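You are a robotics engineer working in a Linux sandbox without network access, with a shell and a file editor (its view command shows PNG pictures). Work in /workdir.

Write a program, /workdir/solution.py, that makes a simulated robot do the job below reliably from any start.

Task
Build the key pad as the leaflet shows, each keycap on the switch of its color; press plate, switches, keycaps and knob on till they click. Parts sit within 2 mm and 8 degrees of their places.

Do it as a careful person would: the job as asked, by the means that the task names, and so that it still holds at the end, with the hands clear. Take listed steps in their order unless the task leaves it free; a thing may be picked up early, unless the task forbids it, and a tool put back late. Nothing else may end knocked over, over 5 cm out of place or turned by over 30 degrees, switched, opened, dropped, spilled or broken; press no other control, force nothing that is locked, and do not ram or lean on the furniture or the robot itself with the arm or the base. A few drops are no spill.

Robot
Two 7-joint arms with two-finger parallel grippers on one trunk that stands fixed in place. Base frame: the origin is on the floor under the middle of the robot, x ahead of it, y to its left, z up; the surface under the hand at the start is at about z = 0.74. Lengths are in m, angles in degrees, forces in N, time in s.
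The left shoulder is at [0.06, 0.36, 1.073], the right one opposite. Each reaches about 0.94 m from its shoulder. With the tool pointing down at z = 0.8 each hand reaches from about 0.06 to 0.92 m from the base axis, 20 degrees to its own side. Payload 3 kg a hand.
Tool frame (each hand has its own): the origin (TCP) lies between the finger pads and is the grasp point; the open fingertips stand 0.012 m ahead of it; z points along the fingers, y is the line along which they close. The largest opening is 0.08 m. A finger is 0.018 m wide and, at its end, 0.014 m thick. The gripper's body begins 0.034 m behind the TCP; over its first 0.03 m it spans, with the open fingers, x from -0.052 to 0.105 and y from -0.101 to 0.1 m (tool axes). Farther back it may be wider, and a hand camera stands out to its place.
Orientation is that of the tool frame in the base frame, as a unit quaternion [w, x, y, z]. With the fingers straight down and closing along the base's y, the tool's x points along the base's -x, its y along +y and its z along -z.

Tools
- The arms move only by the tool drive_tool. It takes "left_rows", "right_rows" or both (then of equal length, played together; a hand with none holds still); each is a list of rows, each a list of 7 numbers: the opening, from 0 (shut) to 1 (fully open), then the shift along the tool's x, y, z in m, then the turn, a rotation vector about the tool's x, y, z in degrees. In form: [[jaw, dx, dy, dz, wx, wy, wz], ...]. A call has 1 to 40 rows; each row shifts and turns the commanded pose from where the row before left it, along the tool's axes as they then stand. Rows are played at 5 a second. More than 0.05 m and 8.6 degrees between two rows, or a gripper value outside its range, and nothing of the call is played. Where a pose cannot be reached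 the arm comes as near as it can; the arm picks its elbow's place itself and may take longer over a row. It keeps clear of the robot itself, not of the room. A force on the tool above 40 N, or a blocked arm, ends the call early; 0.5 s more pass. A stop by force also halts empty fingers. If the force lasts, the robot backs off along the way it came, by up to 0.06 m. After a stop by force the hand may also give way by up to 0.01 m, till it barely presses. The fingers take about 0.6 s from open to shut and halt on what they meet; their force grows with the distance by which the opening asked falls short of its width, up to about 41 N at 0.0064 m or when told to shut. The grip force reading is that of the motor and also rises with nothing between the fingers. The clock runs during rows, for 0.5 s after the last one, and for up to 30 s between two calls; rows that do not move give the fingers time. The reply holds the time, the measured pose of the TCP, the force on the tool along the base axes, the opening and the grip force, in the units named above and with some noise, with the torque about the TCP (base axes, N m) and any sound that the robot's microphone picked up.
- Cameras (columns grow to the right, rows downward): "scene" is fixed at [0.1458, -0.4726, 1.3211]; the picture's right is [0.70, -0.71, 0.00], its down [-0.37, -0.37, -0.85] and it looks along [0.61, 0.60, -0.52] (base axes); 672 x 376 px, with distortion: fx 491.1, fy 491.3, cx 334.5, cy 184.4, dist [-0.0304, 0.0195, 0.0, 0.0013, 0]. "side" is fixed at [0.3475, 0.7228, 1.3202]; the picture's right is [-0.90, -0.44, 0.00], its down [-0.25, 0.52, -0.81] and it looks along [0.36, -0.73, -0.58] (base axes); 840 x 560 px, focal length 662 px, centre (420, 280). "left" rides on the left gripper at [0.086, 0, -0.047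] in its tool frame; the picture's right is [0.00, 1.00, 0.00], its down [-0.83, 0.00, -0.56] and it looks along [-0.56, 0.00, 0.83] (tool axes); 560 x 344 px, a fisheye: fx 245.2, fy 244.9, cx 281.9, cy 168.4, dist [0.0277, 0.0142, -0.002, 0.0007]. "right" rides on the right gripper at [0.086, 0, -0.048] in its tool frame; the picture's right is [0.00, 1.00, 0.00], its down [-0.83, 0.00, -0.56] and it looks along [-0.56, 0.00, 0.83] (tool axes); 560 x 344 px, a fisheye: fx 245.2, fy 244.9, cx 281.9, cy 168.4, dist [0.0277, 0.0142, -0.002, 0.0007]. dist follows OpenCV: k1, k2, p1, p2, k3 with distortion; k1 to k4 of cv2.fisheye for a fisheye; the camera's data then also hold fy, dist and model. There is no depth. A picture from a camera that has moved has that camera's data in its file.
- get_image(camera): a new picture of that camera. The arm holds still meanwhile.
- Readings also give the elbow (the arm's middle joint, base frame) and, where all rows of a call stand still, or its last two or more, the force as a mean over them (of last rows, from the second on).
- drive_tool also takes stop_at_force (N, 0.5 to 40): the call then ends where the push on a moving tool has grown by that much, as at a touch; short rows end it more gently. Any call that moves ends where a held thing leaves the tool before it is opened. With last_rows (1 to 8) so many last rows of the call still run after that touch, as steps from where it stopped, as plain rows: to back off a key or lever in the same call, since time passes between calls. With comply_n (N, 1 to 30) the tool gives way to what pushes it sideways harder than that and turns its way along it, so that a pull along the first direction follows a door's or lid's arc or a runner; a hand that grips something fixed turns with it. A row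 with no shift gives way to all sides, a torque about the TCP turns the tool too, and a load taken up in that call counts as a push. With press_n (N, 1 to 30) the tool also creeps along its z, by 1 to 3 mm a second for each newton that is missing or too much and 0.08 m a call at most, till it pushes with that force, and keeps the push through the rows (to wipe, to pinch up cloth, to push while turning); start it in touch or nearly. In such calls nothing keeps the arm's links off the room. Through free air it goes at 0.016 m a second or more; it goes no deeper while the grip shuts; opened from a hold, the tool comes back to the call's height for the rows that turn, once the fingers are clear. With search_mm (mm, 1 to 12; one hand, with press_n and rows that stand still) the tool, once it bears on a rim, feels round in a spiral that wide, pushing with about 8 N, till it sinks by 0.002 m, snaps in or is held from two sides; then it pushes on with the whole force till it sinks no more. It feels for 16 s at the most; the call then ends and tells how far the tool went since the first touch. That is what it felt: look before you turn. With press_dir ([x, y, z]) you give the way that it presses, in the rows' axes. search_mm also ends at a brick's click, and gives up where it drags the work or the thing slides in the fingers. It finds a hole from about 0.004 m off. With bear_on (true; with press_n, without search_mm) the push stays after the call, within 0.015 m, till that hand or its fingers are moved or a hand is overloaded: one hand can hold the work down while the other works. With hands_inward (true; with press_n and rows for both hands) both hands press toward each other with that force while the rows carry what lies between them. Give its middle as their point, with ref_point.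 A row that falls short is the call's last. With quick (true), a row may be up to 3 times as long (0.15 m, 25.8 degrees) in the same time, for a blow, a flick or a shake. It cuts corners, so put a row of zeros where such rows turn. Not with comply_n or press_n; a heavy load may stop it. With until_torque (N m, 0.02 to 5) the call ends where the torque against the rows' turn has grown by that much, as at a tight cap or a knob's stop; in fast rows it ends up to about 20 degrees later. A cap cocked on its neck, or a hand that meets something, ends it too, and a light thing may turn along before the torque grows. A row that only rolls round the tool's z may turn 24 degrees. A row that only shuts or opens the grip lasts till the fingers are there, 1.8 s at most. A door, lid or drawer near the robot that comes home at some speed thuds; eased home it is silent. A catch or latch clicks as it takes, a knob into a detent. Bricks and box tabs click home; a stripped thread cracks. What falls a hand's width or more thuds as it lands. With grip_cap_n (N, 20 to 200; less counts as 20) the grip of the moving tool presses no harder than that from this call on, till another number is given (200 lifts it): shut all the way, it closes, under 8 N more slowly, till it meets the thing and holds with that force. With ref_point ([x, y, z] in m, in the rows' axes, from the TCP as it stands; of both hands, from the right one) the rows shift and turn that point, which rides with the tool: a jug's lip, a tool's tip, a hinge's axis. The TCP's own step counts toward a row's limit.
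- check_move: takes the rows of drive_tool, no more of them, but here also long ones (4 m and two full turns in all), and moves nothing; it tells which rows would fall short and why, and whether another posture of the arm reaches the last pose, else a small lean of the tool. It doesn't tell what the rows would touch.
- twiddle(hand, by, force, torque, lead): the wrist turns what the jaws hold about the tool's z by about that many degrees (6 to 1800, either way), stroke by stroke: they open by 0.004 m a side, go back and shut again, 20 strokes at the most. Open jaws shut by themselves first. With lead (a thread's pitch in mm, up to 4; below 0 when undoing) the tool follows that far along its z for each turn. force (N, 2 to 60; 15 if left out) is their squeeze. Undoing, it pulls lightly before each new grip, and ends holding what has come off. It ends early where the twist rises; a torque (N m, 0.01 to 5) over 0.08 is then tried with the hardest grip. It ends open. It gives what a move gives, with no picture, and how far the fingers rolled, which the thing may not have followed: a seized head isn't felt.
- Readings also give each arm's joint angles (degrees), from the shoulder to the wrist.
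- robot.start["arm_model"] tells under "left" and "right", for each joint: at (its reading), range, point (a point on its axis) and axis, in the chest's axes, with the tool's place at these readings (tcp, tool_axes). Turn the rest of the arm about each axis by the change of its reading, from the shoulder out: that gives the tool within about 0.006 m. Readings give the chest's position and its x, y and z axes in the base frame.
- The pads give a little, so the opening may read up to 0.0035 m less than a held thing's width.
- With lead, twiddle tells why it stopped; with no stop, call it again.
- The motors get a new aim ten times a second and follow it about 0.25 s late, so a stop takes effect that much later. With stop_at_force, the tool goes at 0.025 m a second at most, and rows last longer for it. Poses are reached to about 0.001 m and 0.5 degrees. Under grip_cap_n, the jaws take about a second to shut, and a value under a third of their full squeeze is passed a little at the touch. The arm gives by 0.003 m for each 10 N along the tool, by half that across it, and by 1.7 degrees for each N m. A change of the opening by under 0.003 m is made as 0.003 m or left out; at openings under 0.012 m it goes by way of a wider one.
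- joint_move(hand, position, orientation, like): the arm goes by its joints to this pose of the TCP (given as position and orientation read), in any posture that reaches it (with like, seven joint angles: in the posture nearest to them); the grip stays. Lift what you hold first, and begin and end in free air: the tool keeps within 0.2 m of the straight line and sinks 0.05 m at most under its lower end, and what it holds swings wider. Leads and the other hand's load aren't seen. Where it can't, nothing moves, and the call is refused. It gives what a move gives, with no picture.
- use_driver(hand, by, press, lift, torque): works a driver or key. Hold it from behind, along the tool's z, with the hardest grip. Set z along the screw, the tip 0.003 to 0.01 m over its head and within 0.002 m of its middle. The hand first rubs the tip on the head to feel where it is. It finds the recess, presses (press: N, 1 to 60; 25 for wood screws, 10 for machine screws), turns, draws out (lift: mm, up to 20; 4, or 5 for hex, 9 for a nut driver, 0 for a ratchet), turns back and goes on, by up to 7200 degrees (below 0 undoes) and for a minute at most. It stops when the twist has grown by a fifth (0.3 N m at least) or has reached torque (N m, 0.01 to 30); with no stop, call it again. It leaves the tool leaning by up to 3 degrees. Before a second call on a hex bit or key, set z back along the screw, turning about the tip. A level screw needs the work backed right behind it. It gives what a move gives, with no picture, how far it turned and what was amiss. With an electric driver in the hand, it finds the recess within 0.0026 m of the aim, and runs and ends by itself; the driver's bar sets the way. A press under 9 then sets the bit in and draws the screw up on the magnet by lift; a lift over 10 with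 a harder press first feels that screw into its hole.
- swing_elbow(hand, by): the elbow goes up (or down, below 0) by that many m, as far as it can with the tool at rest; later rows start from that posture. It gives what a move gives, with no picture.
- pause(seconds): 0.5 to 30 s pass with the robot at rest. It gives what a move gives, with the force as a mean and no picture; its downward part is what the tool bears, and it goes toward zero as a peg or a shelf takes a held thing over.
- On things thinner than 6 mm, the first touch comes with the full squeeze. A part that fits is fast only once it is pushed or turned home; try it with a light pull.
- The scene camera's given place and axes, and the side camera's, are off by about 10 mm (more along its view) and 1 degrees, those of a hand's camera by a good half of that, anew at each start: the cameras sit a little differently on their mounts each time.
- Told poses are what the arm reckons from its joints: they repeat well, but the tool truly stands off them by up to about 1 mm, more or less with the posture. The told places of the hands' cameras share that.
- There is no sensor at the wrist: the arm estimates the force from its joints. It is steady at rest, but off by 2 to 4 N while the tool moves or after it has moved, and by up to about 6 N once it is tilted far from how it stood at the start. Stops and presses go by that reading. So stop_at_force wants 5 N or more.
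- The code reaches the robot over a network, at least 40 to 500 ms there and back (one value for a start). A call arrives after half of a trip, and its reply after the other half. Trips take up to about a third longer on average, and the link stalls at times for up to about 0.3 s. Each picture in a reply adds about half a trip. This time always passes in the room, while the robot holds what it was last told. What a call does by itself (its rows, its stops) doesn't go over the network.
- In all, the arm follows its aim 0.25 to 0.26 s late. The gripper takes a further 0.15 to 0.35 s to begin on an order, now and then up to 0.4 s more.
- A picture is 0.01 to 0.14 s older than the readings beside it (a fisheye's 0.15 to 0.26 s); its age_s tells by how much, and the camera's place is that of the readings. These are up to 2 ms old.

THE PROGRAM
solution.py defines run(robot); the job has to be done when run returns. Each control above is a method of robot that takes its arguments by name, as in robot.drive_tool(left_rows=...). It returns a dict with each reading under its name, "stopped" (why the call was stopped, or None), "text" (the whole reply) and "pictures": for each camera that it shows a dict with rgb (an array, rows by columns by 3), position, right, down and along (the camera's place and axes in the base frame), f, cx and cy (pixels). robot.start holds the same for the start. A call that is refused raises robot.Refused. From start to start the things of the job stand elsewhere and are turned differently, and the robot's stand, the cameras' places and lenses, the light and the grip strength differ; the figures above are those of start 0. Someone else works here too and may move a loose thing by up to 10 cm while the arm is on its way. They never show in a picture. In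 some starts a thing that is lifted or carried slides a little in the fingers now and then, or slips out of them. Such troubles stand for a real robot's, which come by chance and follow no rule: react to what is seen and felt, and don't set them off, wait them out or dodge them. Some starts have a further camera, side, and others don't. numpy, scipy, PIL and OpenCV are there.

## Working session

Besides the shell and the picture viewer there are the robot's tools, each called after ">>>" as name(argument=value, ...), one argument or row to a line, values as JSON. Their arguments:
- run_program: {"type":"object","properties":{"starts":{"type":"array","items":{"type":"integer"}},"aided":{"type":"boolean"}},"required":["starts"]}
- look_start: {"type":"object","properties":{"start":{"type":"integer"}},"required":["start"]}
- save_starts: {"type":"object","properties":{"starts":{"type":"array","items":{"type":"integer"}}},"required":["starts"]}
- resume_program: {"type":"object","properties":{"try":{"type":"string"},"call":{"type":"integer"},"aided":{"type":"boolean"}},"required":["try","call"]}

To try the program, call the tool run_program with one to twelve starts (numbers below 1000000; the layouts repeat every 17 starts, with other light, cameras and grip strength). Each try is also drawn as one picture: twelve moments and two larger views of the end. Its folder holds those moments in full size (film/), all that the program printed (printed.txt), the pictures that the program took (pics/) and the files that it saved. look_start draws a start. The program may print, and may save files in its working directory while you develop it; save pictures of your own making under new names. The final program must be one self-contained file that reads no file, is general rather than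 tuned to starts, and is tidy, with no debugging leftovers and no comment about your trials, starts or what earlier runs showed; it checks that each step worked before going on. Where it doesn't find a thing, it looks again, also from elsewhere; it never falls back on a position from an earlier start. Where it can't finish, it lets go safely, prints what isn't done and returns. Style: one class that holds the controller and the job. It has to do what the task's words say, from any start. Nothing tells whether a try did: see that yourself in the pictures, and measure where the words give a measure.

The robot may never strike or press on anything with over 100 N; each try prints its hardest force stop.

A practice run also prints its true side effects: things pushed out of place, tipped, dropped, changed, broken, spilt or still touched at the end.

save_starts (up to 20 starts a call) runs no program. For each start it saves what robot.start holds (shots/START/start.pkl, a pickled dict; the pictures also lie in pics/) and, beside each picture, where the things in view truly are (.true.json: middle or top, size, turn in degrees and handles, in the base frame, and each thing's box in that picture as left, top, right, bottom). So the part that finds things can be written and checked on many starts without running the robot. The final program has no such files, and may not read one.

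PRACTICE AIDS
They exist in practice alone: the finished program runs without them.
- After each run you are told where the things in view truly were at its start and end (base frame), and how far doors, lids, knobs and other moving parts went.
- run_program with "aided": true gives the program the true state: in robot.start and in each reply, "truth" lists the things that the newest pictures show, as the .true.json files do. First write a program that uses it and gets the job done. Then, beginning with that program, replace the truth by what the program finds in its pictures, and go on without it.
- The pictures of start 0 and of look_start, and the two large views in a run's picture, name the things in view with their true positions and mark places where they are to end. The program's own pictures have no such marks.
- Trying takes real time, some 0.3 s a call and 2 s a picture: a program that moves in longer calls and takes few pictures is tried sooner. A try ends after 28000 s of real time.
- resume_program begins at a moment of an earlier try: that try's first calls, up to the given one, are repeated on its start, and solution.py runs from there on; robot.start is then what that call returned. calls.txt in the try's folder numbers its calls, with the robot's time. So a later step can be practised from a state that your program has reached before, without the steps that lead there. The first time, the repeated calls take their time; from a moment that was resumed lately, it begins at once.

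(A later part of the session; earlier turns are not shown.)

```bash
cd /workdir && cat src/g_grasp.py
```

```text
    # ------------------------------------------------------------------------ planning

    def seat_of(self, part):
        """The pose in which a part has to end."""
        pad = self.things[self.pad]
        height = FITS[part.kind].seat - (FITS["plate"].seat if self.pad == "plate" else 0)
        place = KEYS[self.colours.index(part.colour)] if part.colour else SHAFT * (part.kind == "knob")
        return placed(body(part.kind, place + height * UP, colour=part.colour), pad)

    def ways_in(self, part):
        """The ways to put a part in, best first: the axis of the pad that the fingers close along, and a roll about x.

        A finger doesn't fit between two keycaps, unless the hand is rolled to keep that finger high.
        """
        pad = self.things[self.pad]
        place = relative(self.seat_of(part), pad).p
        caps = [np.abs(other.p - place) for other in pad.load if other.kind == part.kind == "keycap"]
        beside, across = (any(apart[axis] < 35 * MM and apart[1 - axis] < MM for apart in caps) for axis in (0, 1))
        return [(0, 0)] * (not beside) + [(1, -ROLL * np.sign(place[1]))] if across else [(1, 0)]

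    def seat_pose(self, held):
        """The builder's pose at which what it holds is in its seat, or None if it has none."""
        seat, obstacles, hand = self.seat_of(held), self.obstacles(held.name), relative(body("tool", 0 * UP), held)
        swings = {"board": [0], "plate": [0], "knob": range(0, 360, 10)}.get(held.kind, range(0, 360, 90))
        for axis, roll in self.ways_in(held):
            poses = [placed(hand, body("seat", seat.p, seat.R @ rot("x", roll) @ rot("z", swing))) for swing in swings]
            poses = [pose for pose in poses if abs(pose.R[:, 1] @ seat.R[:, axis]) > 0.95
                     and self.in_reach(self.builder, pose, obstacles, STRETCH + 0.008)]
            if poses:
                return min(poses, key=lambda pose: abs(posture(self.builder, pose).twist - self.builder.twist.mean()))
        return None

    def can_work_on(self, pad, stretch=STRETCH):
        """Whether the builder can get at all the seats of the pad, in the ways that their keycaps call for."""
        obstacles = self.obstacles(self.pad)
        plain, rolled = ([rot("x", roll) @ pointing(swing) for swing in (0, 180)] for roll in (0, ROLL))
        outer = rolled + [pointing(90), pointing(270)]
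        return all(any(self.in_reach(self.builder, placed(body("tool", seat + 34 * MM * UP, R), pad), obstacles, stretch)
                       for R in ways) for seat, ways in zip([*KEYS, SHAFT], [plain] * 3 + [outer, rolled, outer, plain]))

    def plan_grip(self, name, arms):
        """The best way for one of the arms to take a part, or None. If it is square, the builder can fit the part."""
        part, obstacles, around = self.things[name], self.obstacles(name), self.obstacles(name, "table")
        best, floor = None, self.things["table"].p[2] + 0.6 * MM * (part.kind in HEART)
        options = [(grip.cost + (20 * (not grip.square) if arm is self.builder else 27), grip, arm)
                   for grip, arm in product(grips_of(part), arms)]
        for least, grip, arm in sorted(options, key=lambda option: option[0]):
            if best and least >= best.cost:
                break
            pose, square = body("tool", grip.p, grip.R), grip.square and arm is self.builder
            if is_too_far(arm, pose, STRETCH + 0.006):
                continue
            for play, toll in ((4 * MM, 0), (2.5 * MM, 1), (1.5 * MM, 3)):
                fingers = finger_boxes(pose, grip.width - 2 * MM, grip.span + 2 * play)
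                room = clearance(fingers, around, 2.5 * MM)
                cost = least + toll + (2.5 - room / MM) * 2
                if room < 0.6 * MM or lowest(fingers) < floor or (best and cost >= best.cost):
                    continue
                stand = posture(arm, pose)
                cost += abs(stand.twist - arm.twist.mean()) / 100 + 30 * max(stand.stretch - 0.66, 0)
                cost += 10 * (stand.stretch > STRETCH) + 12 * sum(
                    norm(bad.p - pose.p) < 4 * MM and abs(bad.R[:, 1] @ pose.R[:, 1]) > 0.97 for bad in self.bad_grips)
                if (not self.in_reach(arm, pose, obstacles, STRETCH + 0.006)
                        or square and not self.seat_pose(relative(part, pose))):
                    break
                if not best or cost < best.cost:
                    best = copy(grip)
                    best.arm, best.pose, best.square, best.cost, best.span = arm, pose, square, cost, grip.span + 2 * play
        return best

    def is_handy(self, part, around):
        """Whether the fingers would get round a small part, or at the long edges of a large one, with room to spare."""
        R = rot("z", yaw_of(part.R))
        if part.kind not in HEART:
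            return clearance([(part.p + (side * (29 * part.R[:, 1] + 12 * R[:, 1]) + 15 * UP) * MM, R,
                               np.array([16, 12, 15]) * MM) for side in (-1, 1)], around) > 0
        point = np.r_[heart(part)[:2], lowest(boxes_of(part)) + 4.5 * MM + TIP]
        poses = (body("tool", point, R @ pointing(swing) @ rot("y", lean)) for lean in (0, 15, -15) for swing in range(0, 360, 90))
        return any(clearance(finger_boxes(pose, 0, FITS[part.kind].width + 18 * MM), around, 3 * MM) > 1.5 * MM
                   and any(self.in_reach(arm, pose, around) for arm in self.arms) for pose in poses)

    def ground(self, place):
        """The point of the table, or of a tray's floor, at a place."""
        point = np.array([*place, self.things["table"].p[2]])
        inside = any((np.abs((point - tray.p) @ tray.R) < np.array(TRAY_SHAPE) / 2 * MM).all()
                     for tray in self.things.values() if tray.kind == "tray")
        return point + 4 * MM * inside * UP

    def free_places(self):
        """The places where there is room for what is held; roomy ones, and those on the way to the pad, come first."""
        held, here, around, places = self.arm.held, self.tool().p, self.obstacles("table"), []
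        for place in map(self.ground, product(np.arange(0.48, 0.82, 0.012), np.arange(-0.55, 0.55, 0.012))):
            if norm((place - self.arm.shoulder)[:2]) < 0.8 and (held.name == self.todo[0] or norm((place - here)[:2]) > 0.03):
                room = next((room for room in (28, 18, 9) if clearance([box(body("place", place), *slab(
                    *[FITS[held.kind].width / MM / 2 + room] * 2, 2, 30))], around, MM) > 0), None)
                if room:
                    places.append((norm(place - here) + norm(place - self.things[self.pad].p) / 2 - 6 * room * MM, place))
        return [place for _, place in sorted(places, key=lambda entry: entry[0])]

    def plan_drop(self):
        """The pose at which to set down what is held: as upright as can be, where the next grip on it will be a good one."""
        held, obstacles, around = self.arm.held, self.obstacles(), self.obstacles("table")
        yaw, width, leans = yaw_and_lean(self.tool().R)[0], FITS[held.kind].width, rightings(held)
        lying = tilt_of(TOOL_DOWN @ rot("y", leans[0]) @ held.R) > 45

        def can_retake(place, pose, arms, slants, stretch):
            part = placed(held, pose)
            facing = yaw_and_lean(pose.R)[0] if held.kind in HEART else yaw_of(part.R)
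            grips = (body("tool", place + 16 * MM * UP, pointing(facing + swing) @ rot("y", slant)) for slant in slants
                     for swing in range(0, 360, 90 if held.kind in HEART and not lying else 180))
            return any(self.in_reach(arm, grip, obstacles, stretch)
                       and clearance(finger_boxes(grip, width, width + 16 * MM), around) > 0
                       for grip in grips if not lying or grip.R[:2, 2] @ part.R[:2, 2] < 0.1 for arm in arms)

        # Who is to take it next, at which leans, and how far the arms may stretch: from the best case to the worst.
        best = LEANS if lying else [0]
        cases = [([self.builder], best, STRETCH - 0.01), ([self.builder], best, STRETCH + 0.003),
                 (self.arms, best, STRETCH) if lying else ([self.builder], (-22, 22), STRETCH), (self.arms, [0], STRETCH)]
        for lean, (arms, slants, stretch), place in product(leans[:13:4], cases, self.free_places()):
            if min(norm((place - arm.shoulder)[:2]) for arm in arms) > 0.8 + 0.08 * any(slants):
                continue
            for swing in (0, 30, -30, 60, -60, 90, -90, 135, -135, 180):
                pose = body("tool", 0 * UP, pointing(yaw + swing) @ rot("y", lean))
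                pose.p = place - placed(held, pose).p
                pose.p[2] += place[2] + 0.5 * MM - lowest(self.front_boxes(pose, 12 * MM))
                if (self.in_reach(self.arm, pose, obstacles, stretch) and can_retake(place, pose, arms, slants, stretch)
                        and clearance(self.front_boxes(raised(pose, 6 * MM), 12 * MM), around) > 4 * MM):
                    return pose
        raise RuntimeError("there is no free place to set it down")

    def slides(self, thing, suits):
        """The ways in which a thing can be slid to a place that suits; short ones tend to come first."""
        around, small, ways = self.obstacles(thing.name, "table"), thing.kind in HEART, []
        lift = (1 if small else 3) * MM
        least = min(clearance(boxes_of(raised(thing, lift)), around), 0) - 0.7 * lift
        for angle in range(0, 360, 10 if small else 15):
            way = (rot("z", yaw_of(thing.R)) if small else thing.R) @ rot("z", angle)[:, 0]
            way[2] = max(way[2], 0)
            for distance in np.arange(1, 40) * 4 * MM:
                moved = body(thing.kind, thing.p + way * distance, thing.R)
                if clearance(boxes_of(raised(moved, lift)), around) < least or way[2] * distance > 12 * MM:
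                    break
                # A small part turns square to the fingers that push it.
                moved.R = rot("z", wrap(angle, 90) * small) @ moved.R
                if distance > 15 * MM and suits(moved):
                    ways.append(way * distance)
                    break
        return sorted(ways, key=lambda way: norm(way) * self.chance.uniform(1, 2))

    def plan_shove(self, part):
        """An arm, a pose of its shut fingers beside a small part, and a way to push it to a handy place; or None."""
        around, obstacles, own = self.obstacles(part.name, "table"), self.obstacles(part.name), boxes_of(part)
        ways = self.slides(part, lambda moved: self.is_handy(moved, around))
        arms = sorted(self.arms, key=lambda arm: arm is not self.arm)
        leans = [0 * UP] + [np.radians(lean) * axis for lean in (11, 20) for axis in ring(0 * UP, 1, 0, 8)[1]]

        def gap(pose, way, boxes):
            return clearance(finger_boxes(body("tool", pose.p + way, pose.R), 0, 0), boxes, 3 * MM)

        for lean, arm, way, swing in product(leans, arms, ways, (0, 180, 90, 270)):
            R, ahead = pointing(heading(way) + swing, lean), unit(way)
            if not self.in_reach(arm, body("tool", heart(part) - 15 * MM * ahead - TIP * R[:, 2], R), obstacles):
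                continue
            for aside, height in product((0, 4, -4, 8, -8), (2, 6.2)):
                pose = body("tool", heart(part) + (np.cross(UP, ahead) * aside - 14 * ahead) * MM - TIP * R[:, 2], R)
                pose.p[2] += lowest(own) + height * MM - lowest(finger_boxes(pose, 0, 0))
                while gap(pose, 0, stack(own)) < 2 * MM:
                    pose.p -= 2 * MM * ahead
                if gap(pose, 10 * MM * ahead, stack(own)) < -2.5 * MM and all(
                        gap(pose, step, around) > 0.5 * MM and self.in_reach(arm, body("tool", pose.p + step, R), obstacles)
                        for step in np.outer(np.linspace(0, 1.15, 6), way)):
                    return arm, pose, way
        return None

    def plan_drag(self, name, suits, arm):
        """Where to put an arm's fingers on a thing and which way to go to slide it to a place that suits, or None."""
        thing, around, obstacles = self.things[name], self.obstacles(name, "table"), self.obstacles(name)
        small = thing.kind in HEART
        # If there is no other way, a small part is rolled over what is low enough.
        ways = self.slides(thing, suits) or small and self.slides(raised(thing, 11 * MM), suits)
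        middle, R, half = boxes_of(thing)[0]
        top = middle + (np.abs(R[2]) @ half - 2 * MM if small else half[2]) * UP
        if not ways:
            return None
        spots = [(top, (x, y, 0)) for x in (0, 4, -4, 7, -7) for y in (7, -7, 11, -11)]
        if name == "base":
            spots = [(thing.p + post + 23.5 * MM * UP, (0, 0, 0)) for post in POSTS @ R.T]
        outward, jaw = heading(top - arm.shoulder), PINCH * (name == "base")

        def is_clear(pose, way):
            pose = body("tool", pose.p + way - 3 * MM * small * UP, pose.R)
            return (clearance(finger_boxes(pose, 0, jaw), around, MM) > 0.5 * MM
                    and self.in_reach(arm, pose, obstacles, STRETCH + 0.006))

        leans = [(0, 0), *product((10, 18, 26), (0, 15, -15, 45, -45, 90, -90, 135, -135, 180))]
        for (lean, aside), swing in product(leans, (0, 180, 90, 270, 45, 135, 225, 315)):
            R = pointing(outward + swing, -np.radians(lean) * rot("z", outward + aside)[:, 1])
            poses = [body("tool", spot + R @ offset * MM - TIP * R[:, 2], R) for spot, offset in spots]
            overhangs = [spots[0][0][2] - lowest(finger_boxes(pose, 0, 0)) for pose in poses]
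            poses = [raised(pose, overhang) for pose, overhang in zip(poses, overhangs) if overhang < 3.5 * MM or not small]
            poses = [pose for pose in poses if is_clear(pose, 0)]
            for way in ways:
                for pose in sorted(poses, key=lambda pose: -pose.p @ way * (name == "base")):
                    if all(is_clear(pose, way * share) for share in (1, 0.8, 0.6, 0.4, 0.2)):
                        return pose, way * [1, 1, 0]
        return None

    # ------------------------------------------------------------------------ handling

    def lower(self, goal):
        """Feels its way down to a pose; gives how far above it the hand has stayed."""
        for _ in range(2):
            before = self.tool().p[2]
            if not self.go(goal, 2 * MM, stop_at_force=7) or before - self.tool().p[2] < 1 * MM:
                break
        return self.tool().p[2] - goal.p[2]

    def pick(self, name, grip, views):
        """Takes a part and lifts it."""
        part = self.things[name]
        hand = relative(grip.pose, part)
        self.arm.jaw = grip.span / OPENING
        self.travel(raised(grip.pose, 32 * MM))
        last = self.look()
        check = copy(part)
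        fit([check], [last], (2, 2, 0.3, 0, 0, 1), self.others(name))
        if check.score < 0.4 and part.kind in HEART:
            raise RuntimeError(f"the {name} is not where it was")
< truncated lines 230-262 >
...self.engage(arm)
        self.arm.jaw = 0
        self.travel(raised(pose, 25 * MM), rest=6)
        self.settle(raised(pose, 10 * MM))
        self.lower(raised(pose, -3 * MM))
        self.shift(2 * MM * UP)
        self.shift(way + 5 * MM * unit(way), step=3 * MM, stop_at_force=12)
        self.shift(-3 * MM * unit(way))
        self.shift(30 * MM * UP, step=7 * MM)
        self.things[name].p += way
        return True

    def drag(self, name, suits, arm):
        """Slides a part by its top, or the base by a post, to a place that suits; tells whether the arm can."""
        plan = self.plan_drag(name, suits, arm)
        if not plan:
            return False
        pose, way = plan
        self.engage(arm)
        self.arm.jaw = PINCH / OPENING * (name == "base")
        self.travel(raised(pose, 30 * MM), rest=6)
        if name == "base":
            self.lower(pose)
            self.set_jaw(0)
            self.shift(way + MM * UP, step=4 * MM, stop_at_force=15)
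            self.set_jaw(PINCH)
        elif self.lower(raised(pose, -8 * MM)) < 1 * MM:
            raise RuntimeError(f"the fingers have missed the {name}")
        elif self.things[name].kind in HEART:
            self.shift(-2 * MM * UP)
            self.shift(way, step=3 * MM)
        else:
            self.shift(way, step=3 * MM, press_n=5, press_dir=(-UP @ pose.R).tolist())
        self.shift(35 * MM * UP, step=7 * MM)
        self.things[name].p += way
        return True

    def move_base(self, away_from=None):
        """Slides the base to a place where the builder can work on it, well away from a part that lies against it."""
        self.use(self.builder)
        yaw, around = heading(self.things["base"].p - self.arm.shoulder), self.obstacles("base", "table")
        if away_from or self.sight("base", (10, 0, 120), yaw) and not self.can_work_on(self.things["base"]):
            if not self.drag("base", lambda base: self.can_work_on(base, STRETCH - 0.01) and (
                    clearance(boxes_of(base), stack(boxes_of(away_from)), 0.1) > 50 * MM if away_from
                    else clearance(boxes_of(base), around) > 10 * MM), self.builder):
                raise RuntimeError("there is no better place for the base")
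            self.locate("base", yaw)

    def make_room(self, name):
        """Frees a part that the fingers can't get at: by sliding it or the base, or by taking a neighbour away."""
        part, around = self.things[name], self.obstacles(name, "table")

        def distance(thing):
            return min(norm((thing.p - arm.shoulder)[:2]) for arm in self.arms)

        if self.shove(name):
            return
        aims = [lambda moved: self.is_handy(moved, around)]
        aims += [lambda moved: distance(moved) < distance(part) - 0.012] * (part.kind in HEART)
        near = [other for other in self.things.values() if other.kind in HEART and other.name != name
                and norm(other.p - part.p) < 45 * MM and self.plan_grip(other.name, self.arms)]
        arms = sorted(self.arms, key=lambda arm: arm is not self.arm)
        if near and name == self.todo[0]:
            self.take(min(near, key=lambda other: norm(other.p - part.p)).name)
        elif not any(self.drag(name, aim, arm) for aim, arm in product(aims, arms)):
            if self.pad != "base":
                raise RuntimeError(f"there is no way to take hold of the {name}")
            self.move_base(part)

    def take(self, name):
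        """Looks at a part and picks it up; if there is no room for the fingers, it makes room."""
        part, planned = self.things[name], self.plan_grip(name, self.arms)
        self.engage(planned.arm if planned else min(self.arms, key=lambda arm: norm(arm.shoulder - part.p)))
        yaw = yaw_and_lean(planned.pose.R)[0] if planned else heading(part.p - self.arm.shoulder)
        self.arm.jaw = 0.45 if part.kind in HEART else 1.0
        views = self.inspect(name, yaw) if part.kind in HEART else self.locate(name, yaw)
        if not views:
            return self.hunt(name)
        if (name == self.todo[0] and part.kind != "switch" and self.arm is self.builder and not self.doubted
                and self.is_seated(name, views)):
            return self.finish(name)
        grip, best = self.plan_grip(name, [self.arm]), self.plan_grip(name, self.arms)
        self.tries += 1
        if self.tries > 4 or not planned and not best:
            self.tries = 0
            self.make_room(name)
        elif best and best.awkward and self.tries < 3 and self.shove(name):
            return
        elif grip and (grip.square or grip.cost < best.cost + 8):
            self.pick(name, grip, views)

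    def release(self, play=5 * MM):
        """Opens the fingers a little and draws them up; the part stays."""
        part, self.arm.held = placed(self.arm.held, self.tool()), None
        self.set_jaw(self.width() + play, 4)
        self.shift(28 * MM * UP, step=7 * MM)
        return part

    def set_down(self):
        pose = self.plan_drop()
        self.travel(raised(pose, 22 * MM))
        self.lower(pose)
        part = self.release(11 * MM)
        self.things[part.name] = part

    def spare_clicks(self):
        """How many more parts have clicked home than count as fitted; below 0 if one of these has come loose."""
        fitted = sum(part.kind not in ("base", "board") for part in with_load(self.things[self.pad]))
        return self.clicks - self.pops - fitted

    def push(self, seated, stride=2, most=np.inf):
        """Presses down toward a pose by strides (mm), up to a click or a force, then eases off; tells whether it clicked.

        If a part has come loose before, the first click may be its own, so the push goes on.
        """
        self.play([], 2)
        start, idle, clicks, total = self.tool().p, self.force(), self.clicks, np.zeros(3)
        while total[2] > -0.045:
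            height, load = self.tool().p[2] - seated.p[2], self.force() - idle
            if (self.clicks > clicks and (self.spare_clicks() > 0 or norm(self.force()) > 32)
                    or height < -4 * MM or norm(load) > min(most, 18 if height > 6 * MM else most)):
                break
            step = np.r_[np.round(load[:2] / 4), -stride if norm(self.force()) < 33 else -1] * MM
            total += step
            if self.shift(step):
                return self.clicks > clicks
        self.shift(self.tool().p - start - total, step=4 * MM)
        return self.clicks > clicks

    def pose_at(self, seat, place):
        """The upright pose that closes across the pad and has the fingertips at a place (mm) in a seat's frame."""
        point, obstacles = seat.p + seat.R @ place * MM + TIP * UP, self.obstacles()
        return min((body("tool", point, pointing(yaw_of(seat.R) + swing)) for swing in (0, 180)), key=lambda pose: (
            not self.in_reach(self.arm, pose, obstacles), norm(turn_of(pose.R.T @ self.tool().R))))

    def centre_board(self):
        """Centres the loose board under the plate: their long edges are pinched, then their ends are pushed flush.

        A board that is left at the end of its play can jam there when the pad is pressed.
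        """
        pad, around, width = self.things["plate"], self.obstacles("plate"), FITS["plate"].width
        for x, opening in ((-44, width + 12 * MM), (44, width + 12 * MM), (80, 0), (-80, 0)):
            pose, way = self.pose_at(pad, (x, 0, -7.7)), -np.sign(x) * pad.R[:, 0]
            if (clearance(finger_boxes(pose, opening, opening), around) < 1.5 * MM
                    or not self.in_reach(self.arm, pose, around, STRETCH + 0.008)):
                continue
            self.arm.jaw = opening / OPENING
            self.travel(raised(pose, 24 * MM), rest=6)
            self.settle(raised(pose, 12 * MM))
            beside = self.lower(pose) < 2 * MM
            if beside and opening:
                self.set_jaw(width - 3 * MM, 4)
                self.set_jaw(opening, 4)
            elif beside:
                self.shift(9 * MM * way, step=MM, stop_at_force=10)
                pad.p = pad.p + max((self.tool().p - pose.p) @ way - 5 * MM, 0) * way
                self.shift(-4 * MM * way)
            self.shift(24 * MM * UP, step=7 * MM)

    def correct_height(self, error):
        """A touch has shown that everything lies higher than the hand's camera makes out."""
        self.arm.mount[:3] -= error * self.arm.view.tool.R[:, 2] @ self.arm.view.told_R
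        self.arm.level += error
        for thing in self.things.values():
            thing.p = thing.p + error * UP

    def press(self, part):
        """Presses a part home with the shut fingertips on its top; tells whether it has clicked."""
        pose = self.pose_at(self.seat_of(part), (0, 0, BULK[part.kind][0][1][2]))
        self.arm.jaw = 0
        self.travel(raised(pose, 20 * MM), rest=6)
        self.settle(raised(pose, (4 + 10 * (part.kind == "knob")) * MM))
        if part.kind != "plate":
            self.lower(raised(pose, 1 * MM))
        clicked = self.push(pose, 1 if part.kind == "plate" else 2)
        if clicked and part.kind == "plate":
            self.correct_height(np.clip(self.tool().p[2] - pose.p[2], -2 * MM, 2 * MM))
        self.shift(28 * MM * UP, step=7 * MM)
        return clicked

    def feel_in(self, pose, rolled):
        """Lowers the held part into its seat, rubbing it lightly round on a rim; tells whether it has sunk in.

        A rolled keycap sinks too little to tell by, so it is always rubbed round.
        """
        sizes, small, clicks = FITS[self.arm.held.kind], self.arm.held.kind in HEART, self.clicks
        depth = pose.p[2] + sizes.caught - 3 * MM
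        self.settle(raised(pose, sizes.clear + 2 * MM * rolled))
        for radius in (1, 2, 0) if rolled else (1, 1, 2, 2, 1, 0):
            stopped = self.shift((depth - self.tool().p[2]) * UP, step=(1 + small) * MM, stop_at_force=5 + 2 * small)
            tool = self.tool()
            ease = 0 if stopped else round(tool.p[2] - depth, 3)
            sunk = self.clicks > clicks or tool.p[2] - pose.p[2] < sizes.caught and not rolled
            if sunk or not radius:
                break
            circle = [(0, 0), *np.round(ring(0 * UP, radius * 1.1, 0, 8 * radius)[0][:, :2], 3), (radius * MM, 0), (0, 0)]
            self.play([body("tool", tool.p + [x, y, ease - MM], tool.R) for x, y in circle], 1)
        if ease:
            self.shift(ease * UP)
        return sunk or rolled

    def check_hold(self, view):
        """Measures how the part lies in the fingers, as it may have slid."""
        held, view = self.arm.held, Record(**{**vars(view), "blocks": blinds(view.tool, self.width())})
        tries = [placed(body(held.kind, held.p + [x * MM, 0, 0], held.R, held.colour), view.tool)
                 for x in (0, -3, 3, -6, 6, -9, 9, -12, 12)]
        for part in tries:
            fit([part], [view], (1.5, 1.5, 1.5, 4, 4, 2), (), (8, 5, 3, 2, 1.5))
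        part = max(tries, key=lambda part: part.score)
        seen = relative(part, view.tool)
        if held.kind not in HEART:
            if part.score < 0.7:
                raise RuntimeError(f"it is not plain to see how the {held.name} is held")
            held.p, held.R = seen.p, seen.R
        return seen, part.score

    def aim(self):
        pose = self.seat_pose(self.arm.held)
        if not pose:
            raise RuntimeError(f"the seat of the {self.arm.held.name} is out of reach")
        return pose

    def line_up(self):
        """Brings the held part over its seat and looks at both; gives the hand's pose with the part seated."""
        for again in range(3):
            pose, views = self.aim(), []
            if self.pad == "base" or again:
                side = np.sign((pose.p - self.tool().p) @ pose.R[:, 1]) * (-1) ** again
                views = [self.sight(self.pad, (10, 100 * side, 65), yaw_and_lean(pose.R)[0])]
            self.travel(raised(self.aim(), 35 * MM))
            views.append(self.look())
            self.check_hold(views[-1])
            if self.track(self.pad, views):
                return self.aim()
        raise RuntimeError("the pad is not where it was")

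    def is_seated(self, name, views):
        """Whether the views show that a part lies in its seat, pressed home or not."""
        part, small = self.things[name], self.things[name].kind in HEART
        if norm(part.p - self.seat_of(part).p) > 15 * MM or small and not self.track(self.pad, views):
            return False
        off = relative(part, self.seat_of(part))
        if not small:
            return off.p[2] < FITS[name].caught and tilt_of(part.R) < 1.1 and abs(yaw_of(off.R)) < 8
        return (norm(off.p[:2]) < 2 * MM and off.p[2] < FITS[part.kind].caught + 0.8 * MM and tilt_of(off.R) < 12
                and (name == "knob" or abs(wrap(yaw_of(off.R), 90)) < 8))

    def note_fitted(self, name):
        """From now on a part belongs to the pad."""
        seat, pad = self.seat_of(self.things.pop(name)), self.things[self.pad]
        if name == "plate":
            seat.load = [relative(part, seat) for part in with_load(self.things.pop("base"))]
            self.things[name], self.pad = seat, name
        else:
            pad.load = pad.load + [relative(seat, pad)]
        self.todo.remove(name)

    def finish(self, name):
        """Presses home a part that lies in its seat. The board only lies on the posts."""
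        part, pad = self.things[name], self.things[self.pad]
        if part.kind not in HEART:
            pad.p, pad.R = np.r_[part.p[:2], pad.p[2]], rot("z", yaw_of(part.R))
        if name != "board" and not self.press(part) and self.spare_clicks() < 1:
            raise RuntimeError(f"the {name} doesn't click in")
        self.note_fitted(name)
        if name == "plate":
            self.centre_board()

    def insert(self):
        """Puts the held part into its seat. If it doesn't click in from the fingers, it is left lying there."""
        held, sizes, clicks = self.arm.held, FITS[self.arm.held.kind], self.clicks
        held.chances -= 1
        pose = self.line_up()
        rolled = held.kind == "keycap" and tilt_of(placed(held, pose).R) > ROLL / 2
        sunk = self.feel_in(pose, rolled)
        if rolled:
            # This centres the keycap on its stem. Any deeper, the finger would be wedged against the next keycap.
            self.push(pose, most=11)
        elif held.kind in HEART and (self.clicks == clicks or self.spare_clicks() < 1):
            sunk = self.push(pose) or held.kind != "switch" and self.tool().p[2] - pose.p[2] < sizes.caught
        if not sunk:
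            held.refused = True
            raise RuntimeError(f"the {held.name} doesn't go in")
        self.things[held.name] = self.release({"keycap": 2, "switch": 3.4}.get(held.kind, 6) * MM)
        if self.clicks > clicks:
            self.note_fitted(held.name)
        elif rolled:
            self.things[held.name].R = self.seat_of(held).R
```

```bash
cd /workdir && sed -n 215,268p src/g_grasp.py; cat src/h_job.py src/z_run.py
```

```text
            if not self.go(goal, 2 * MM, stop_at_force=7) or before - self.tool().p[2] < 1 * MM:
                break
        return self.tool().p[2] - goal.p[2]

    def pick(self, name, grip, views):
        """Takes a part and lifts it."""
        part = self.things[name]
        hand = relative(grip.pose, part)
        self.arm.jaw = grip.span / OPENING
        self.travel(raised(grip.pose, 32 * MM))
        last = self.look()
        check = copy(part)
        fit([check], [last], (2, 2, 0.3, 0, 0, 1), self.others(name))
        if check.score < 0.4 and part.kind in HEART:
            raise RuntimeError(f"the {name} is not where it was")
        fit([part], views + [last], (1, 1, 1, 0, 0, 2), self.others(name), (3, 2, 1.5))
        pose = placed(hand, part)
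        self.bad_grips.append(pose)
        self.settle(raised(pose, 12 * MM))
        standing = part.kind in HEART and tilt_of(part.R) < 5
        height = lowest(finger_boxes(pose, 0, 0)) - part.p[2]
        deeper = height + 3 * MM if standing else grip.deeper
        touch = self.lower(raised(pose, -deeper)) - deeper
        if touch > 1.5 * MM:
            raise RuntimeError(f"a finger has met something beside the {name}")
        if standing:
            error = (touch + height) * (-2.2 * MM < touch + height < 3.6 * MM)
            part.p[2] += error
            self.settle(raised(pose, error))
        self.set_jaw(grip.width - SQUEEZE, 6)
        if not self.arm.jaw * OPENING + MM < self.width() < grip.width + 1.5 * MM:
            self.set_jaw(grip.span)
            raise RuntimeError(f"the fingers have not taken hold of the {name}")
        self.bad_grips, self.tries, self.doubted = [], 0, False
        self.arm.held = gripped(self.things.pop(name), self.tool(), grip.middle)
        self.arm.held.chances, self.arm.held.refused = grip.square * (2 if part.kind in HEART else 3), False
        self.shift(24 * MM * UP, step=6 * MM)
        self.set_jaw(0, 3)
        if self.width() < 0.6 * grip.width:
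            self.note_loss()

    def shove(self, name):
        """Pushes a small part from the side to a place where it is easy to take; tells whether it can."""
        plan = self.things[name].kind in HEART and self.plan_shove(self.things[name])
        if not plan:
            return False
        arm, pose, way = plan
        self.engage(arm)
        self.arm.jaw = 0
        self.travel(raised(pose, 25 * MM), rest=6)
        self.settle(raised(pose, 10 * MM))
        self.lower(raised(pose, -3 * MM))
        self.shift(2 * MM * UP)
        self.shift(way + 5 * MM * unit(way), step=3 * MM, stop_at_force=12)

    # ------------------------------------------------------------------------ the job

    def prepare(self):
        """The builder gets to know its camera, the large parts with their tray, and the table's height."""
        views, name = self.calibrate("plate"), self.arm.name + " tray"
        trays = [body("tray", self.things[name].p, self.things[name].R @ rot("z", swing)) for swing in (0, 90)]
        for tray in trays:
            fit([tray], views, (15, 15, 3, 0.3, 0.3, 4), self.others(name), (24, 16, 12, 8, 5, 3, 2))
        self.things[name] = max(trays, key=lambda tray: tray.score)
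        self.things[name].load = [body("ribs", 0 * UP)]
        self.locate("base", heading(self.things["base"].p - self.arm.shoulder))
        self.arm.level = self.things["table"].p[2] = self.things["base"].p[2]

    def orient(self):
        """The base is the same both ways round: the way that suits the arm better is taken."""
        base, costs = self.things["base"], []
        for _ in range(2):
            base.R = base.R @ rot("z", 180)
            grips = [self.plan_grip(name, self.arms) for name in ("board", "plate")]
            costs.append((sum(grip.cost if grip else 100 for grip in grips) + 60 * (not self.can_work_on(base)), base.R))
        base.R = min(costs, key=lambda cost: cost[0])[1]

    def redo_board(self):
        """The board has to be put on anew: if the plate won't go on, it may have been pushed out of its seat."""
        base = self.things["base"]
        self.things["board"], base.load = with_load(base)[1], []
        self.todo.insert(0, "board")
        self.doubted = True

    def advance(self, name):
        """Makes the next step toward fitting a part: finding, taking, moving or righting it, putting it in."""
        held = self.arm.held
        if held and held.name == name and held.chances:
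            self.insert()
        elif held:
            self.set_down()
            if held.name == "plate" and held.refused:
                self.redo_board()
        elif self.pad == "base" and not self.can_work_on(self.things["base"], STRETCH + 0.006):
            self.move_base()
        elif name in self.things:
            self.take(name)
        else:
            self.hunt(name)

    def review(self, part):
        """Presses a fitted part once more."""
        self.use(self.builder)
        self.locate(self.pad, heading(self.things[self.pad].p - self.arm.shoulder))
        self.press(part)

    def recover(self):
        """Draws the hand up if it is near something."""
        if not self.is_free(self.tool(), self.obstacles(), passing=True):
            self.shift(25 * MM * UP, step=6 * MM)

    def attempt(self, step, *details):
        """Makes a step; tells whether it went well."""
        try:
            step(*details)
            return True
        except (RuntimeError, self.robot.Refused) as trouble:
            print(f"Trouble: {trouble}.")
            if step != self.recover:
                self.attempt(self.recover)
            return False

    def build(self):
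        """Follows the leaflet's steps for as long as they succeed."""
        self.attempt(self.survey)
        for step in (self.prepare, self.read_leaflet):
            if not any(self.attempt(step) for _ in range(3)):
                return
        self.orient()
        # Of the second row's keycaps the middle one comes last: that leaves room for the fingers at the outer ones.
        self.todo = (["board", "plate"] + [f"{colour} switch" for colour in self.colours]
                     + [f"{self.colours[key]} keycap" for key in (0, 1, 2, 3, 5, 4)] + ["knob"])
        while self.todo and self.spent[self.todo[0]] < PATIENCE:
            self.spent[self.todo[0]] += 1
            self.attempt(self.advance, self.todo[0])
        for part in [part for part in self.things[self.pad].load if part.kind in ("keycap", "knob")] * 2:
            if not self.todo and self.spare_clicks() < 0:
                self.attempt(self.review, part)

    def leave(self):
        """Sets down what is still held, clears the hand away and says how the job stands."""
        if self.arm.held:
            self.attempt(self.set_down)
        self.attempt(self.park)
        if self.todo:
            print(f"Not done: {', '.join(self.todo)}.")
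        else:
            print("Not done: a part has come loose." if self.spare_clicks() < 0 else "The key pad is built.")


def run(robot):
    builder = KeyPadBuilder(robot)
    builder.build()
    builder.leave()
```

```bash
cd /workdir && cat src/e_move.py src/f_look.py
```

```text
# ---------------------------------------------------------------------------- the robot and its job

class KeyPadBuilder:
    """Controls the robot and builds the key pad. A step that goes wrong raises RuntimeError."""

    def __init__(self, robot):
        self.robot = robot
        self.readings = dict(robot.start)
        self.arms = [describe_arm(name, robot.start) for name in ("left", "right")]
        self.arm = self.builder = self.arms[0]
        self.things = {"table": body("table", TABLE * UP)}
        self.pad = "base"
        self.colours = []
        self.todo = ["the whole pad"]
        self.bad_grips, self.tries, self.doubted = [], 0, False
        self.clicks, self.pops, self.spent = 0, 0, Counter()
        self.chance = np.random.default_rng(0)

    # ------------------------------------------------------------------------ moving

    def tool(self):
        w, x, y, z = self.readings[self.arm.name + "_orientation"]
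        return body("tool", self.readings[self.arm.name + "_position"], Rotation.from_quat([x, y, z, w]).as_matrix())

    def width(self):
        return self.readings[self.arm.name + "_gripper_width"]

    def force(self):
        name = self.arm.name
        return np.array(self.readings.get(name + "_mean force", self.readings[name + "_ft_force"]))

    def call(self, control, **arguments):
        """Uses one of the robot's controls; counts the clicks of parts going home and the pops of parts coming loose."""
        reply = getattr(self.robot, control)(**arguments)
        heard = " ".join(line for line in reply["text"].splitlines() if line.startswith("heard"))
        self.clicks += heard.count("snap") + heard.count("click")
        self.pops += heard.count("pop")
        return reply

    def play(self, poses, rest, **options):
        """Drives the hand through the poses, then rests for some rows; tells whether a force stopped it."""
        rows, last = [], self.tool()
        for pose in poses + [poses[-1] if poses else last] * rest:
            step = relative(pose, last)
            rows.append([self.arm.jaw, *step.p.tolist(), *np.degrees(turn_of(step.R)).tolist()])
            last = pose
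        for first in range(0, len(rows), 40):
            self.readings = self.call("drive_tool", **{self.arm.name + "_rows": rows[first:first + 40]}, **options)
            stopped = self.readings["stopped"]
            if stopped and "left the tool" in stopped:
                self.note_loss()
            if stopped:
                return True
        return False

    def note_loss(self):
        """The held part has left the fingers: it is to be looked for under them."""
        if self.arm.held:
            part = placed(self.arm.held, self.tool())
            self.things[part.name] = body(part.kind, [*part.p[:2], TABLE + 3 * MM], rot("z", yaw_of(part.R)), part.colour)
            self.arm.held = None
            raise RuntimeError(f"the {part.name} has slipped out of the fingers")

    def go(self, goal, step=10 * MM, rest=2, **options):
        """A short straight move. It is made in whole millimetres, as the arm rounds its aim to them."""
        start = self.tool()
        R = goal.R if norm(turn_of(start.R.T @ goal.R)) > 0.007 else start.R
        end = body("tool", start.p + np.round(goal.p - start.p, 3), R)
        return self.play(between(self.arm, start, end, step, 6), rest, **options)

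    def shift(self, way, **options):
        tool = self.tool()
        return self.go(body("tool", tool.p + way, tool.R), **options)

    def settle(self, goal):
        """Comes as near to a pose as the arm can aim."""
        for leeway in (0.6, 0.6, 0.6, 0.7, 0.8, 1):
            if self.go(goal, 5 * MM):
                raise RuntimeError("the hand has met something on its way")
            if np.abs(self.tool().p - goal.p).max() < leeway * MM:
                return

    def set_jaw(self, opening, rest=5):
        self.arm.jaw = float(np.clip(opening / OPENING, 0, 1))
        self.play([], rest)

    def obstacles(self, *but):
        return stack(boxes_of(*(part for name, thing in self.things.items() if name not in but
                                for part in with_load(thing))))

    def in_reach(self, arm, pose, obstacles, stretch=STRETCH, passing=False):
        """Whether an arm can take a pose, or just pass it, with its links and the gripper's body clear of everything."""
        if is_too_far(arm, pose, stretch):
            return False
        stand = posture(arm, pose)
        return (stand.stretch < stretch and (passing or stand.bend > 0.05 and arm.twist[0] + 8 < stand.twist < arm.twist[1] - 8)
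                and clearance([box(pose, *corners) for corners in HAND_BULK] + stand.links, obstacles, 5 * MM) > 4 * MM)

    def held_boxes(self, pose):
        return boxes_of(placed(self.arm.held, pose)) if self.arm.held else []

    def front_boxes(self, pose, play):
        """The room that the fingers take if they open by some play, with what they hold."""
        return finger_boxes(pose, self.width(), self.width() + play) + self.held_boxes(pose)

    def is_free(self, pose, obstacles, passing=False):
        """Whether the hand can take or pass a pose, with room to spare for its fingers and what they hold."""
        boxes = self.front_boxes(pose, max(self.arm.jaw * OPENING - self.width(), 0))
        return (lowest(boxes) > TABLE + 25 * MM and clearance(boxes, obstacles, 8 * MM) > 7 * MM
                and self.in_reach(self.arm, pose, obstacles, STRETCH + 0.012 * passing, passing))

    def raise_elbow(self):
        """The elbow strays as the hand turns: this brings it back up, clear of the leaflet."""
        if norm(self.readings[self.arm.name + "_elbow"] - posture(self.arm, self.tool()).elbow) > 40 * MM:
            self.readings = self.call("swing_elbow", hand=self.arm.name, by=0.3)

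    def travel(self, goal, rest=4):
        """Goes up as far as is needed, across, and down to a pose."""
        arm, start, obstacles = self.arm, self.tool(), self.obstacles()
        turning = abs(posture(arm, goal).twist - posture(arm, start).twist) > 45
        for level in np.arange(min(start.p[2], goal.p[2]), PARK[2] + 0.05, 8 * MM):
            a, b = (body("tool", [*pose.p[:2], max(pose.p[2], level)], pose.R) for pose in (start, goal))
            if all(self.is_free(pose, obstacles, passing=True) for pose in between(arm, a, b, 10 * MM, 6)[::-1]):
                break
        else:
            raise RuntimeError("there is no free way for the hand")
        stops = [start, raised(a, 0.03 * turning), raised(b, 0.03 * turning), goal]
        legs = [between(arm, first, last, 0.015 if arm.held else 0.035, 7.5) + [last]
                if norm(last.p - first.p) > 1e-4 or first is stops[1] else [] for first, last in zip(stops, stops[1:])]
        for poses, rows in ((legs[0] + legs[1], 1), (legs[2], rest - 1)) if turning else ((sum(legs, []), rest - 1),):
            if self.play(poses, rows):
                raise RuntimeError("the hand has met something on its way")
            if rows == 1:
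                self.raise_elbow()
        miss = relative(self.tool(), goal)
        if norm(miss.p) > 6 * MM or norm(turn_of(miss.R)) > 0.05:
            raise RuntimeError("the hand has not reached its aim")

    def park(self):
        self.travel(body("tool", PARK * [1, self.arm.side, 1], TOOL_DOWN), rest=2)

    def use(self, arm):
        """Lets one arm work; the other one makes room."""
        if arm is not self.arm:
            self.park()
            self.arm = arm
            self.things["table"].p[2] = arm.level or TABLE

    # ------------------------------------------------------------------------ looking

    def hand_view(self, picture):
        view, tool = make_view(picture), self.tool()
        set_mount(view, self.arm.mount)
        view.tool, view.blocks = tool, blinds(tool, self.width()) + self.held_boxes(tool)
        self.arm.view = view
        return view

    def look(self):
        return self.hand_view(self.call("get_image", camera=self.arm.name)["pictures"][self.arm.name])

    def would_see(self, pose, points):
        """The share of the points that the hand's camera would show from a pose."""
        view = Record(**vars(self.arm.view))
        camera = placed(relative(body("camera", view.p, view.R), view.tool), pose)
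        view.p, view.R = camera.p, camera.R
        blocks = blinds(pose, self.width()) + self.held_boxes(pose)
        return np.mean(in_picture(view, project(view, points), 12) & ~hidden(view.p, points, blocks))

    def view(self, point, at, yaw=None, lean=(0, 0, 0)):
        """Takes a picture with a point at a place (mm) in the tool's frame, or as near to that as can be."""
        yaw = yaw_and_lean(self.tool().R)[0] if yaw is None else yaw
        obstacles, inward = self.obstacles(), unit((self.arm.shoulder - point) * [1, 1, 0])
        points = ring(point, 12, 0, 6)[0]
        changes = product((0, 15, -15, 30, -30, 60, -60, 90, -90, 135, -135, 180), (0, 10, 20, 40, 70), (0, 15, 30, 50, 80, 120))
        for swing, up, back in sorted(changes, key=lambda change: abs(change[0]) + change[1] * 1.5 + change[2] * 1.2):
            R = pointing(yaw + swing) @ turn(np.radians(lean))
            pose = body("tool", point - R @ np.array(at) * MM + (up * UP + back * inward) * MM, R)
            if self.is_free(pose, obstacles) and self.would_see(pose, points) == 1:
                self.travel(pose)
                return self.look()
        raise RuntimeError("there is no place to look from")

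    def others(self, *but):
        """The things that can hide part of another."""
        return [part for name, thing in self.things.items() if name not in but and name != "table"
                for part in with_load(thing) if part.kind not in HEART or part.score or part is not thing]

    def survey(self):
        """Finds the leaflet, the trays and the large parts in the first pictures."""
        pictures = self.robot.start["pictures"]
        views = [make_view(pictures[name]) for name in ("scene", "side") if name in pictures]
        for self.arm in self.arms:
            views.append(self.hand_view(pictures[self.arm.name]))
        for kind, level in LEVELS.items():
            self.things[kind] = max((search(kind, view, ROOM[0] + level * UP, *ROOM[1:])[0]
                                     for view in (views if kind == "leaflet" else views[-2:])), key=lambda m: m.score)
        self.builder, self.helper = sorted(self.arms, key=lambda arm: norm(arm.shoulder - self.things["base"].p))
        for arm in self.arms:
            tray = max(search("tray", arm.view, *ROOM, count=2), key=lambda tray: tray.p[1] * arm.side)
            self.things[arm.name + " tray"] = tray
        self.arm = self.helper
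        self.use(self.builder)

    def match(self, name, view, span):
        """The pose of a large thing that lies within a span of where it was, or None."""
        old, table = self.things[name], self.things["table"].p[2]
        levels = [0] if old.kind not in FITS else [FITS[name].seat] if name == self.pad else np.array([4, 16, 28, 40]) * MM
        thing = max((search(old.kind, view, [*old.p[:2], table + level], (span, span), 2 * MM)[0] for level in levels),
                    key=lambda m: m.score)
        if old.kind == "base" and thing.R[:, 0] @ old.R[:, 0] < 0:
            thing.R = thing.R @ rot("z", 180)
        thing.load, likeness = old.load, thing.score
        lean = 6 if old.kind in ("board", "plate") else 1
        fit([thing], [view], (8, 8, 8, lean, lean, 4), self.others(name), (12, 8, 5, 3, 2))
        return thing if likeness > 0.5 and thing.score > 0.5 else None

    def track(self, name, views, slack=(3, 3, 2, 1, 1, 2)):
        """Refines the pose of a large thing; tells whether the views bear it out."""
        thing = copy(self.things[name])
        fit([thing], views, slack, self.others(name), (8, 5, 3, 2, 1.5))
        if thing.score < 0.62 or thing.edges < 20:
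            return False
        self.things[name] = thing
        return True

    def sight(self, name, at, yaw):
        """Gets a large thing into view. If it isn't where it was, it is looked for from higher up."""
        for height in (180, 300, 0):
            view = self.view(self.things[name].p, at, yaw)
            thing = self.match(name, view, 0.11)
            if thing and norm(thing.p - self.things[name].p) > 30 * MM:
                self.things[name] = thing
                view = self.view(thing.p, at, yaw)
                thing = self.match(name, view, 0.03)
            if thing:
                self.things[name] = thing
                return view
            if height:
                view = self.view(self.things[name].p, (20, at[1], height), yaw + height / 4)
                self.things[name] = self.match(name, view, height * MM) or self.things[name]
        raise RuntimeError(f"the {name} is not to be seen")

    def locate(self, name, yaw):
        """Measures the pose of a large thing from two sides."""
        views = [self.sight(name, (10, 35, 85), yaw)]
        views.append(self.view(self.things[name].p, (10, -35, 85), yaw))
        if not self.track(name, views, (3, 3, 3, 3, 3, 2)):
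            raise RuntimeError(f"the views of the {name} don't agree")
        return views

    def calibrate(self, name):
        """Finds how the hand's camera sits on its mount, from views all round the plate or a tray."""
        arm, height = self.arm, 75 if name == "plate" else 115
        arm.mount[:], yaw = 0, heading(self.things[name].p - arm.shoulder)
        views = [self.sight(name, (25, 0, height) if name == "plate" else (-10, 0, 160), yaw)]
        rough = self.things[name]
        for swing, aside, lean in ((20, 0, (0, 0, 0)), (75, 70, (0, 0, 0)), (75, -70, (0, 0, 0)), (110, 0, (18, 0, 0)),
                                   (180, -60, (0, 0, 0)), (180, 60, (0, 0, 0)), (140, 0, (-18, -15, 0))):
            views.append(self.view(rough.p, (25, aside, height), yaw - arm.side * swing, lean))
        for swing in (0, 90):
            thing, arm.mount[:] = body(rough.kind, rough.p, rough.R @ rot("z", swing)), 0
            for count in range(1, len(views) + 1):
                set_mount(views[count - 1], arm.mount)
                fit([thing], views[:count], (8, 8, 8, 3, 3, 4), self.others(name), (16, 12, 8, 5, 3, 2, 1.5), arm.mount)
            if thing.score > 0.85:
                self.things[name] = thing
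                return views
        raise RuntimeError(f"the views of the {name} don't agree")

    def read_leaflet(self):
        """Learns from the leaflet which colour goes where."""
        for height, aside in ((110, 0), (150, 30), (90, -30)):
            old = self.things["leaflet"]
            panel = old.p + old.R @ on_leaflet(np.zeros((1, 3)))[0]
            view = self.view(panel, (-20, aside, height), yaw_of(old.R) + 90)
            leaflet = search("leaflet", view, old.p, (0.11, 0.11), 2 * MM)[0]
            self.colours = colours_on(leaflet, view)
            if leaflet.score > 0.75 and self.colours:
                self.things["leaflet"] = leaflet
                self.track("leaflet", [view], (5, 5, 0.5, 0.1, 0.1, 3))
                return
        raise RuntimeError("the leaflet could not be read")

    def seeds(self, views, middle, span, large):
        """Places round a point where a small part may be, by colour (None for the knob)."""
        seeds, cell = {colour: [] for colour in [*HUES, None]}, 1.3 * MM
        for level in (10, 18, 26, 34, 44):
            centre = np.array([*middle[:2], self.things["table"].p[2] + level * MM])
            if level > 18 and all(norm(thing.p - centre) > span + 0.08 for thing in large if thing.kind in FITS or
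                                  thing.kind == "base"):
                break
            layouts = [(view, *lay_out(view, centre, span, cell, large)) for view in views]
            for colour in seeds:
                # A switch that lies on its head shows little of its colour.
                least = 0.1 if self.todo[0] == f"{colour} switch" else 0.3
                if colour or level > 10:
                    seeds[colour] += [(strength, centre + [*where * cell, 0 if colour else -8 * MM])
                                      for where, strength in spots(colour, layouts, cell, least)]
        return {colour: [seed for _, seed in sorted(found, key=lambda spot: -spot[0])[:8]]
                for colour, found in seeds.items()}

    def is_likely(self, part, fixed):
        """Whether a small part fits its views well enough and lies on something, not in it."""
        knob, lying = part.kind == "knob", tilt_of(part.R) % 135 > 45
        if part.score < 0.5 or part.cover < 0.3 + 0.1 * knob or part.worth < 1.05 + 0.1 * knob or knob and lying and self.todo[0] != "knob":
            return False
        walls = stack(boxes_of(self.things["table"], *(other for other in fixed if other.kind != "board" or lying)))
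        return (clearance(boxes_of(raised(part, 5 * MM)), walls) > -3 * MM
                and clearance(boxes_of(part), self.obstacles(part.name)) < 6 * MM)

    def follow_tray(self, name, views, span):
        """Keeps up with a tray, which may have been moved."""
        old, slack = self.things[name], (4, 4, 0.5, 0.1, 0.1, 2)
        if not self.track(name, views, slack):
            self.things[name] = self.match(name, views[-1], min(span, 0.11)) or old
            if not self.track(name, views, slack):
                self.things[name] = old

    def scan(self, views, middle, span):
        """Notes the loose small parts that some views show round a point; gives their names."""
        for arm in self.arms:
            if norm(self.things[arm.name + " tray"].p - middle) < span + 0.15:
                self.follow_tray(arm.name + " tray", views, span)
        loose = [thing for thing in self.things.values() if thing.kind in HEART]
        fixed, found = self.others(*(thing.name for thing in loose)), []
        # A keycap may hide its own switch.
        shown = [part for part in fixed if part.kind != "switch" or self.todo[0] != f"{part.colour} keycap"]
        for colour, seeds in self.seeds(views, middle, span, shown).items():
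            for seed in [heart(old) for old in loose if old.colour == colour and norm(old.p - middle) < span] + seeds:
                sure = [part for part in shown if part.kind in HEART] + [part for part in found if part.worth > 1.4]
                if any(in_line(part, seed, views) for part in sure if colour in (None, part.colour)):
                    continue
                part = identify(colour, seed, views, shown + [other for other in found if other.colour != colour])
                if part and part.name not in [other.name for other in fixed] and self.is_likely(part, shown):
                    rivals = [other.name for other in found if other.name == part.name or other.colour == colour
                              and (in_line(other, heart(part), views) or in_line(part, heart(other), views))]
                    if all(other.worth < part.worth for other in found if other.name in rivals):
                        found = [other for other in found if other.name not in rivals] + [part]
        for old in loose:
            if any(norm(heart(old) - heart(part)) < 12 * MM for part in found):
                del self.things[old.name]
        for part in found:
            flat = body(part.kind, part.p, rot("z", yaw_of(part.R)), part.colour)
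            fit([flat], views, (1, 1, 1, 0, 0, 3), shown + [other for other in found if other is not part], (3, 2, 1.5))
            self.things[part.name] = flat if tilt_of(part.R) < 20 and flat.score > part.score - 0.12 else part
        return [part.name for part in found]

    def inspect(self, name, yaw):
        """Looks closely at where a part is thought to be; gives the views if it is there."""
        point = heart(self.things[name])
        views = [self.view(point, at, yaw) for at in ((50, 45, 50), (25, -40, 50))]
        if name not in self.scan(views, point, 55 * MM):
            return None
        return views if norm(heart(self.things[name]) - point) < 15 * MM else self.inspect(name, yaw)

    def hunt(self, name):
        """Looks for a small part: first round where it was, then all over the table."""
        start = self.things.get(name, self.things[self.helper.name + " tray"]).p * [1, 1, 0] + TABLE * UP
        places = [np.array([x, y, TABLE]) for x in (0.45, 0.64, 0.83) for y in np.arange(-0.5, 0.51, 0.2)]
        for place in [start] + sorted(places, key=lambda place: norm(place - start)):
            self.engage(min(self.arms, key=lambda arm: norm(arm.shoulder - place) - 0.08 * (arm is self.arm)))
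            yaw = heading(place - self.arm.shoulder) + self.chance.uniform(-15, 15)
            try:
                views = [self.view(place, (-15, aside, 130), yaw + swing)
                         for aside, swing in ((50, 0), (-50, 0), (0, -90 * self.arm.side))]
            except RuntimeError:
                continue
            if name in self.scan(views, place, 0.17) and self.inspect(name, yaw):
                return
        self.spent[name] += PATIENCE / 4
        raise RuntimeError(f"the {name} is not to be found")

    def engage(self, arm):
        """Lets an arm work; before its first task the helper gets to know its camera and the small parts."""
        self.use(arm)
        if arm.level is None:
            name = arm.name + " tray"
            views = self.calibrate(name)
            arm.level = self.things["table"].p[2] = self.things[name].p[2]
            self.scan(views, self.things[name].p, 0.2)
```

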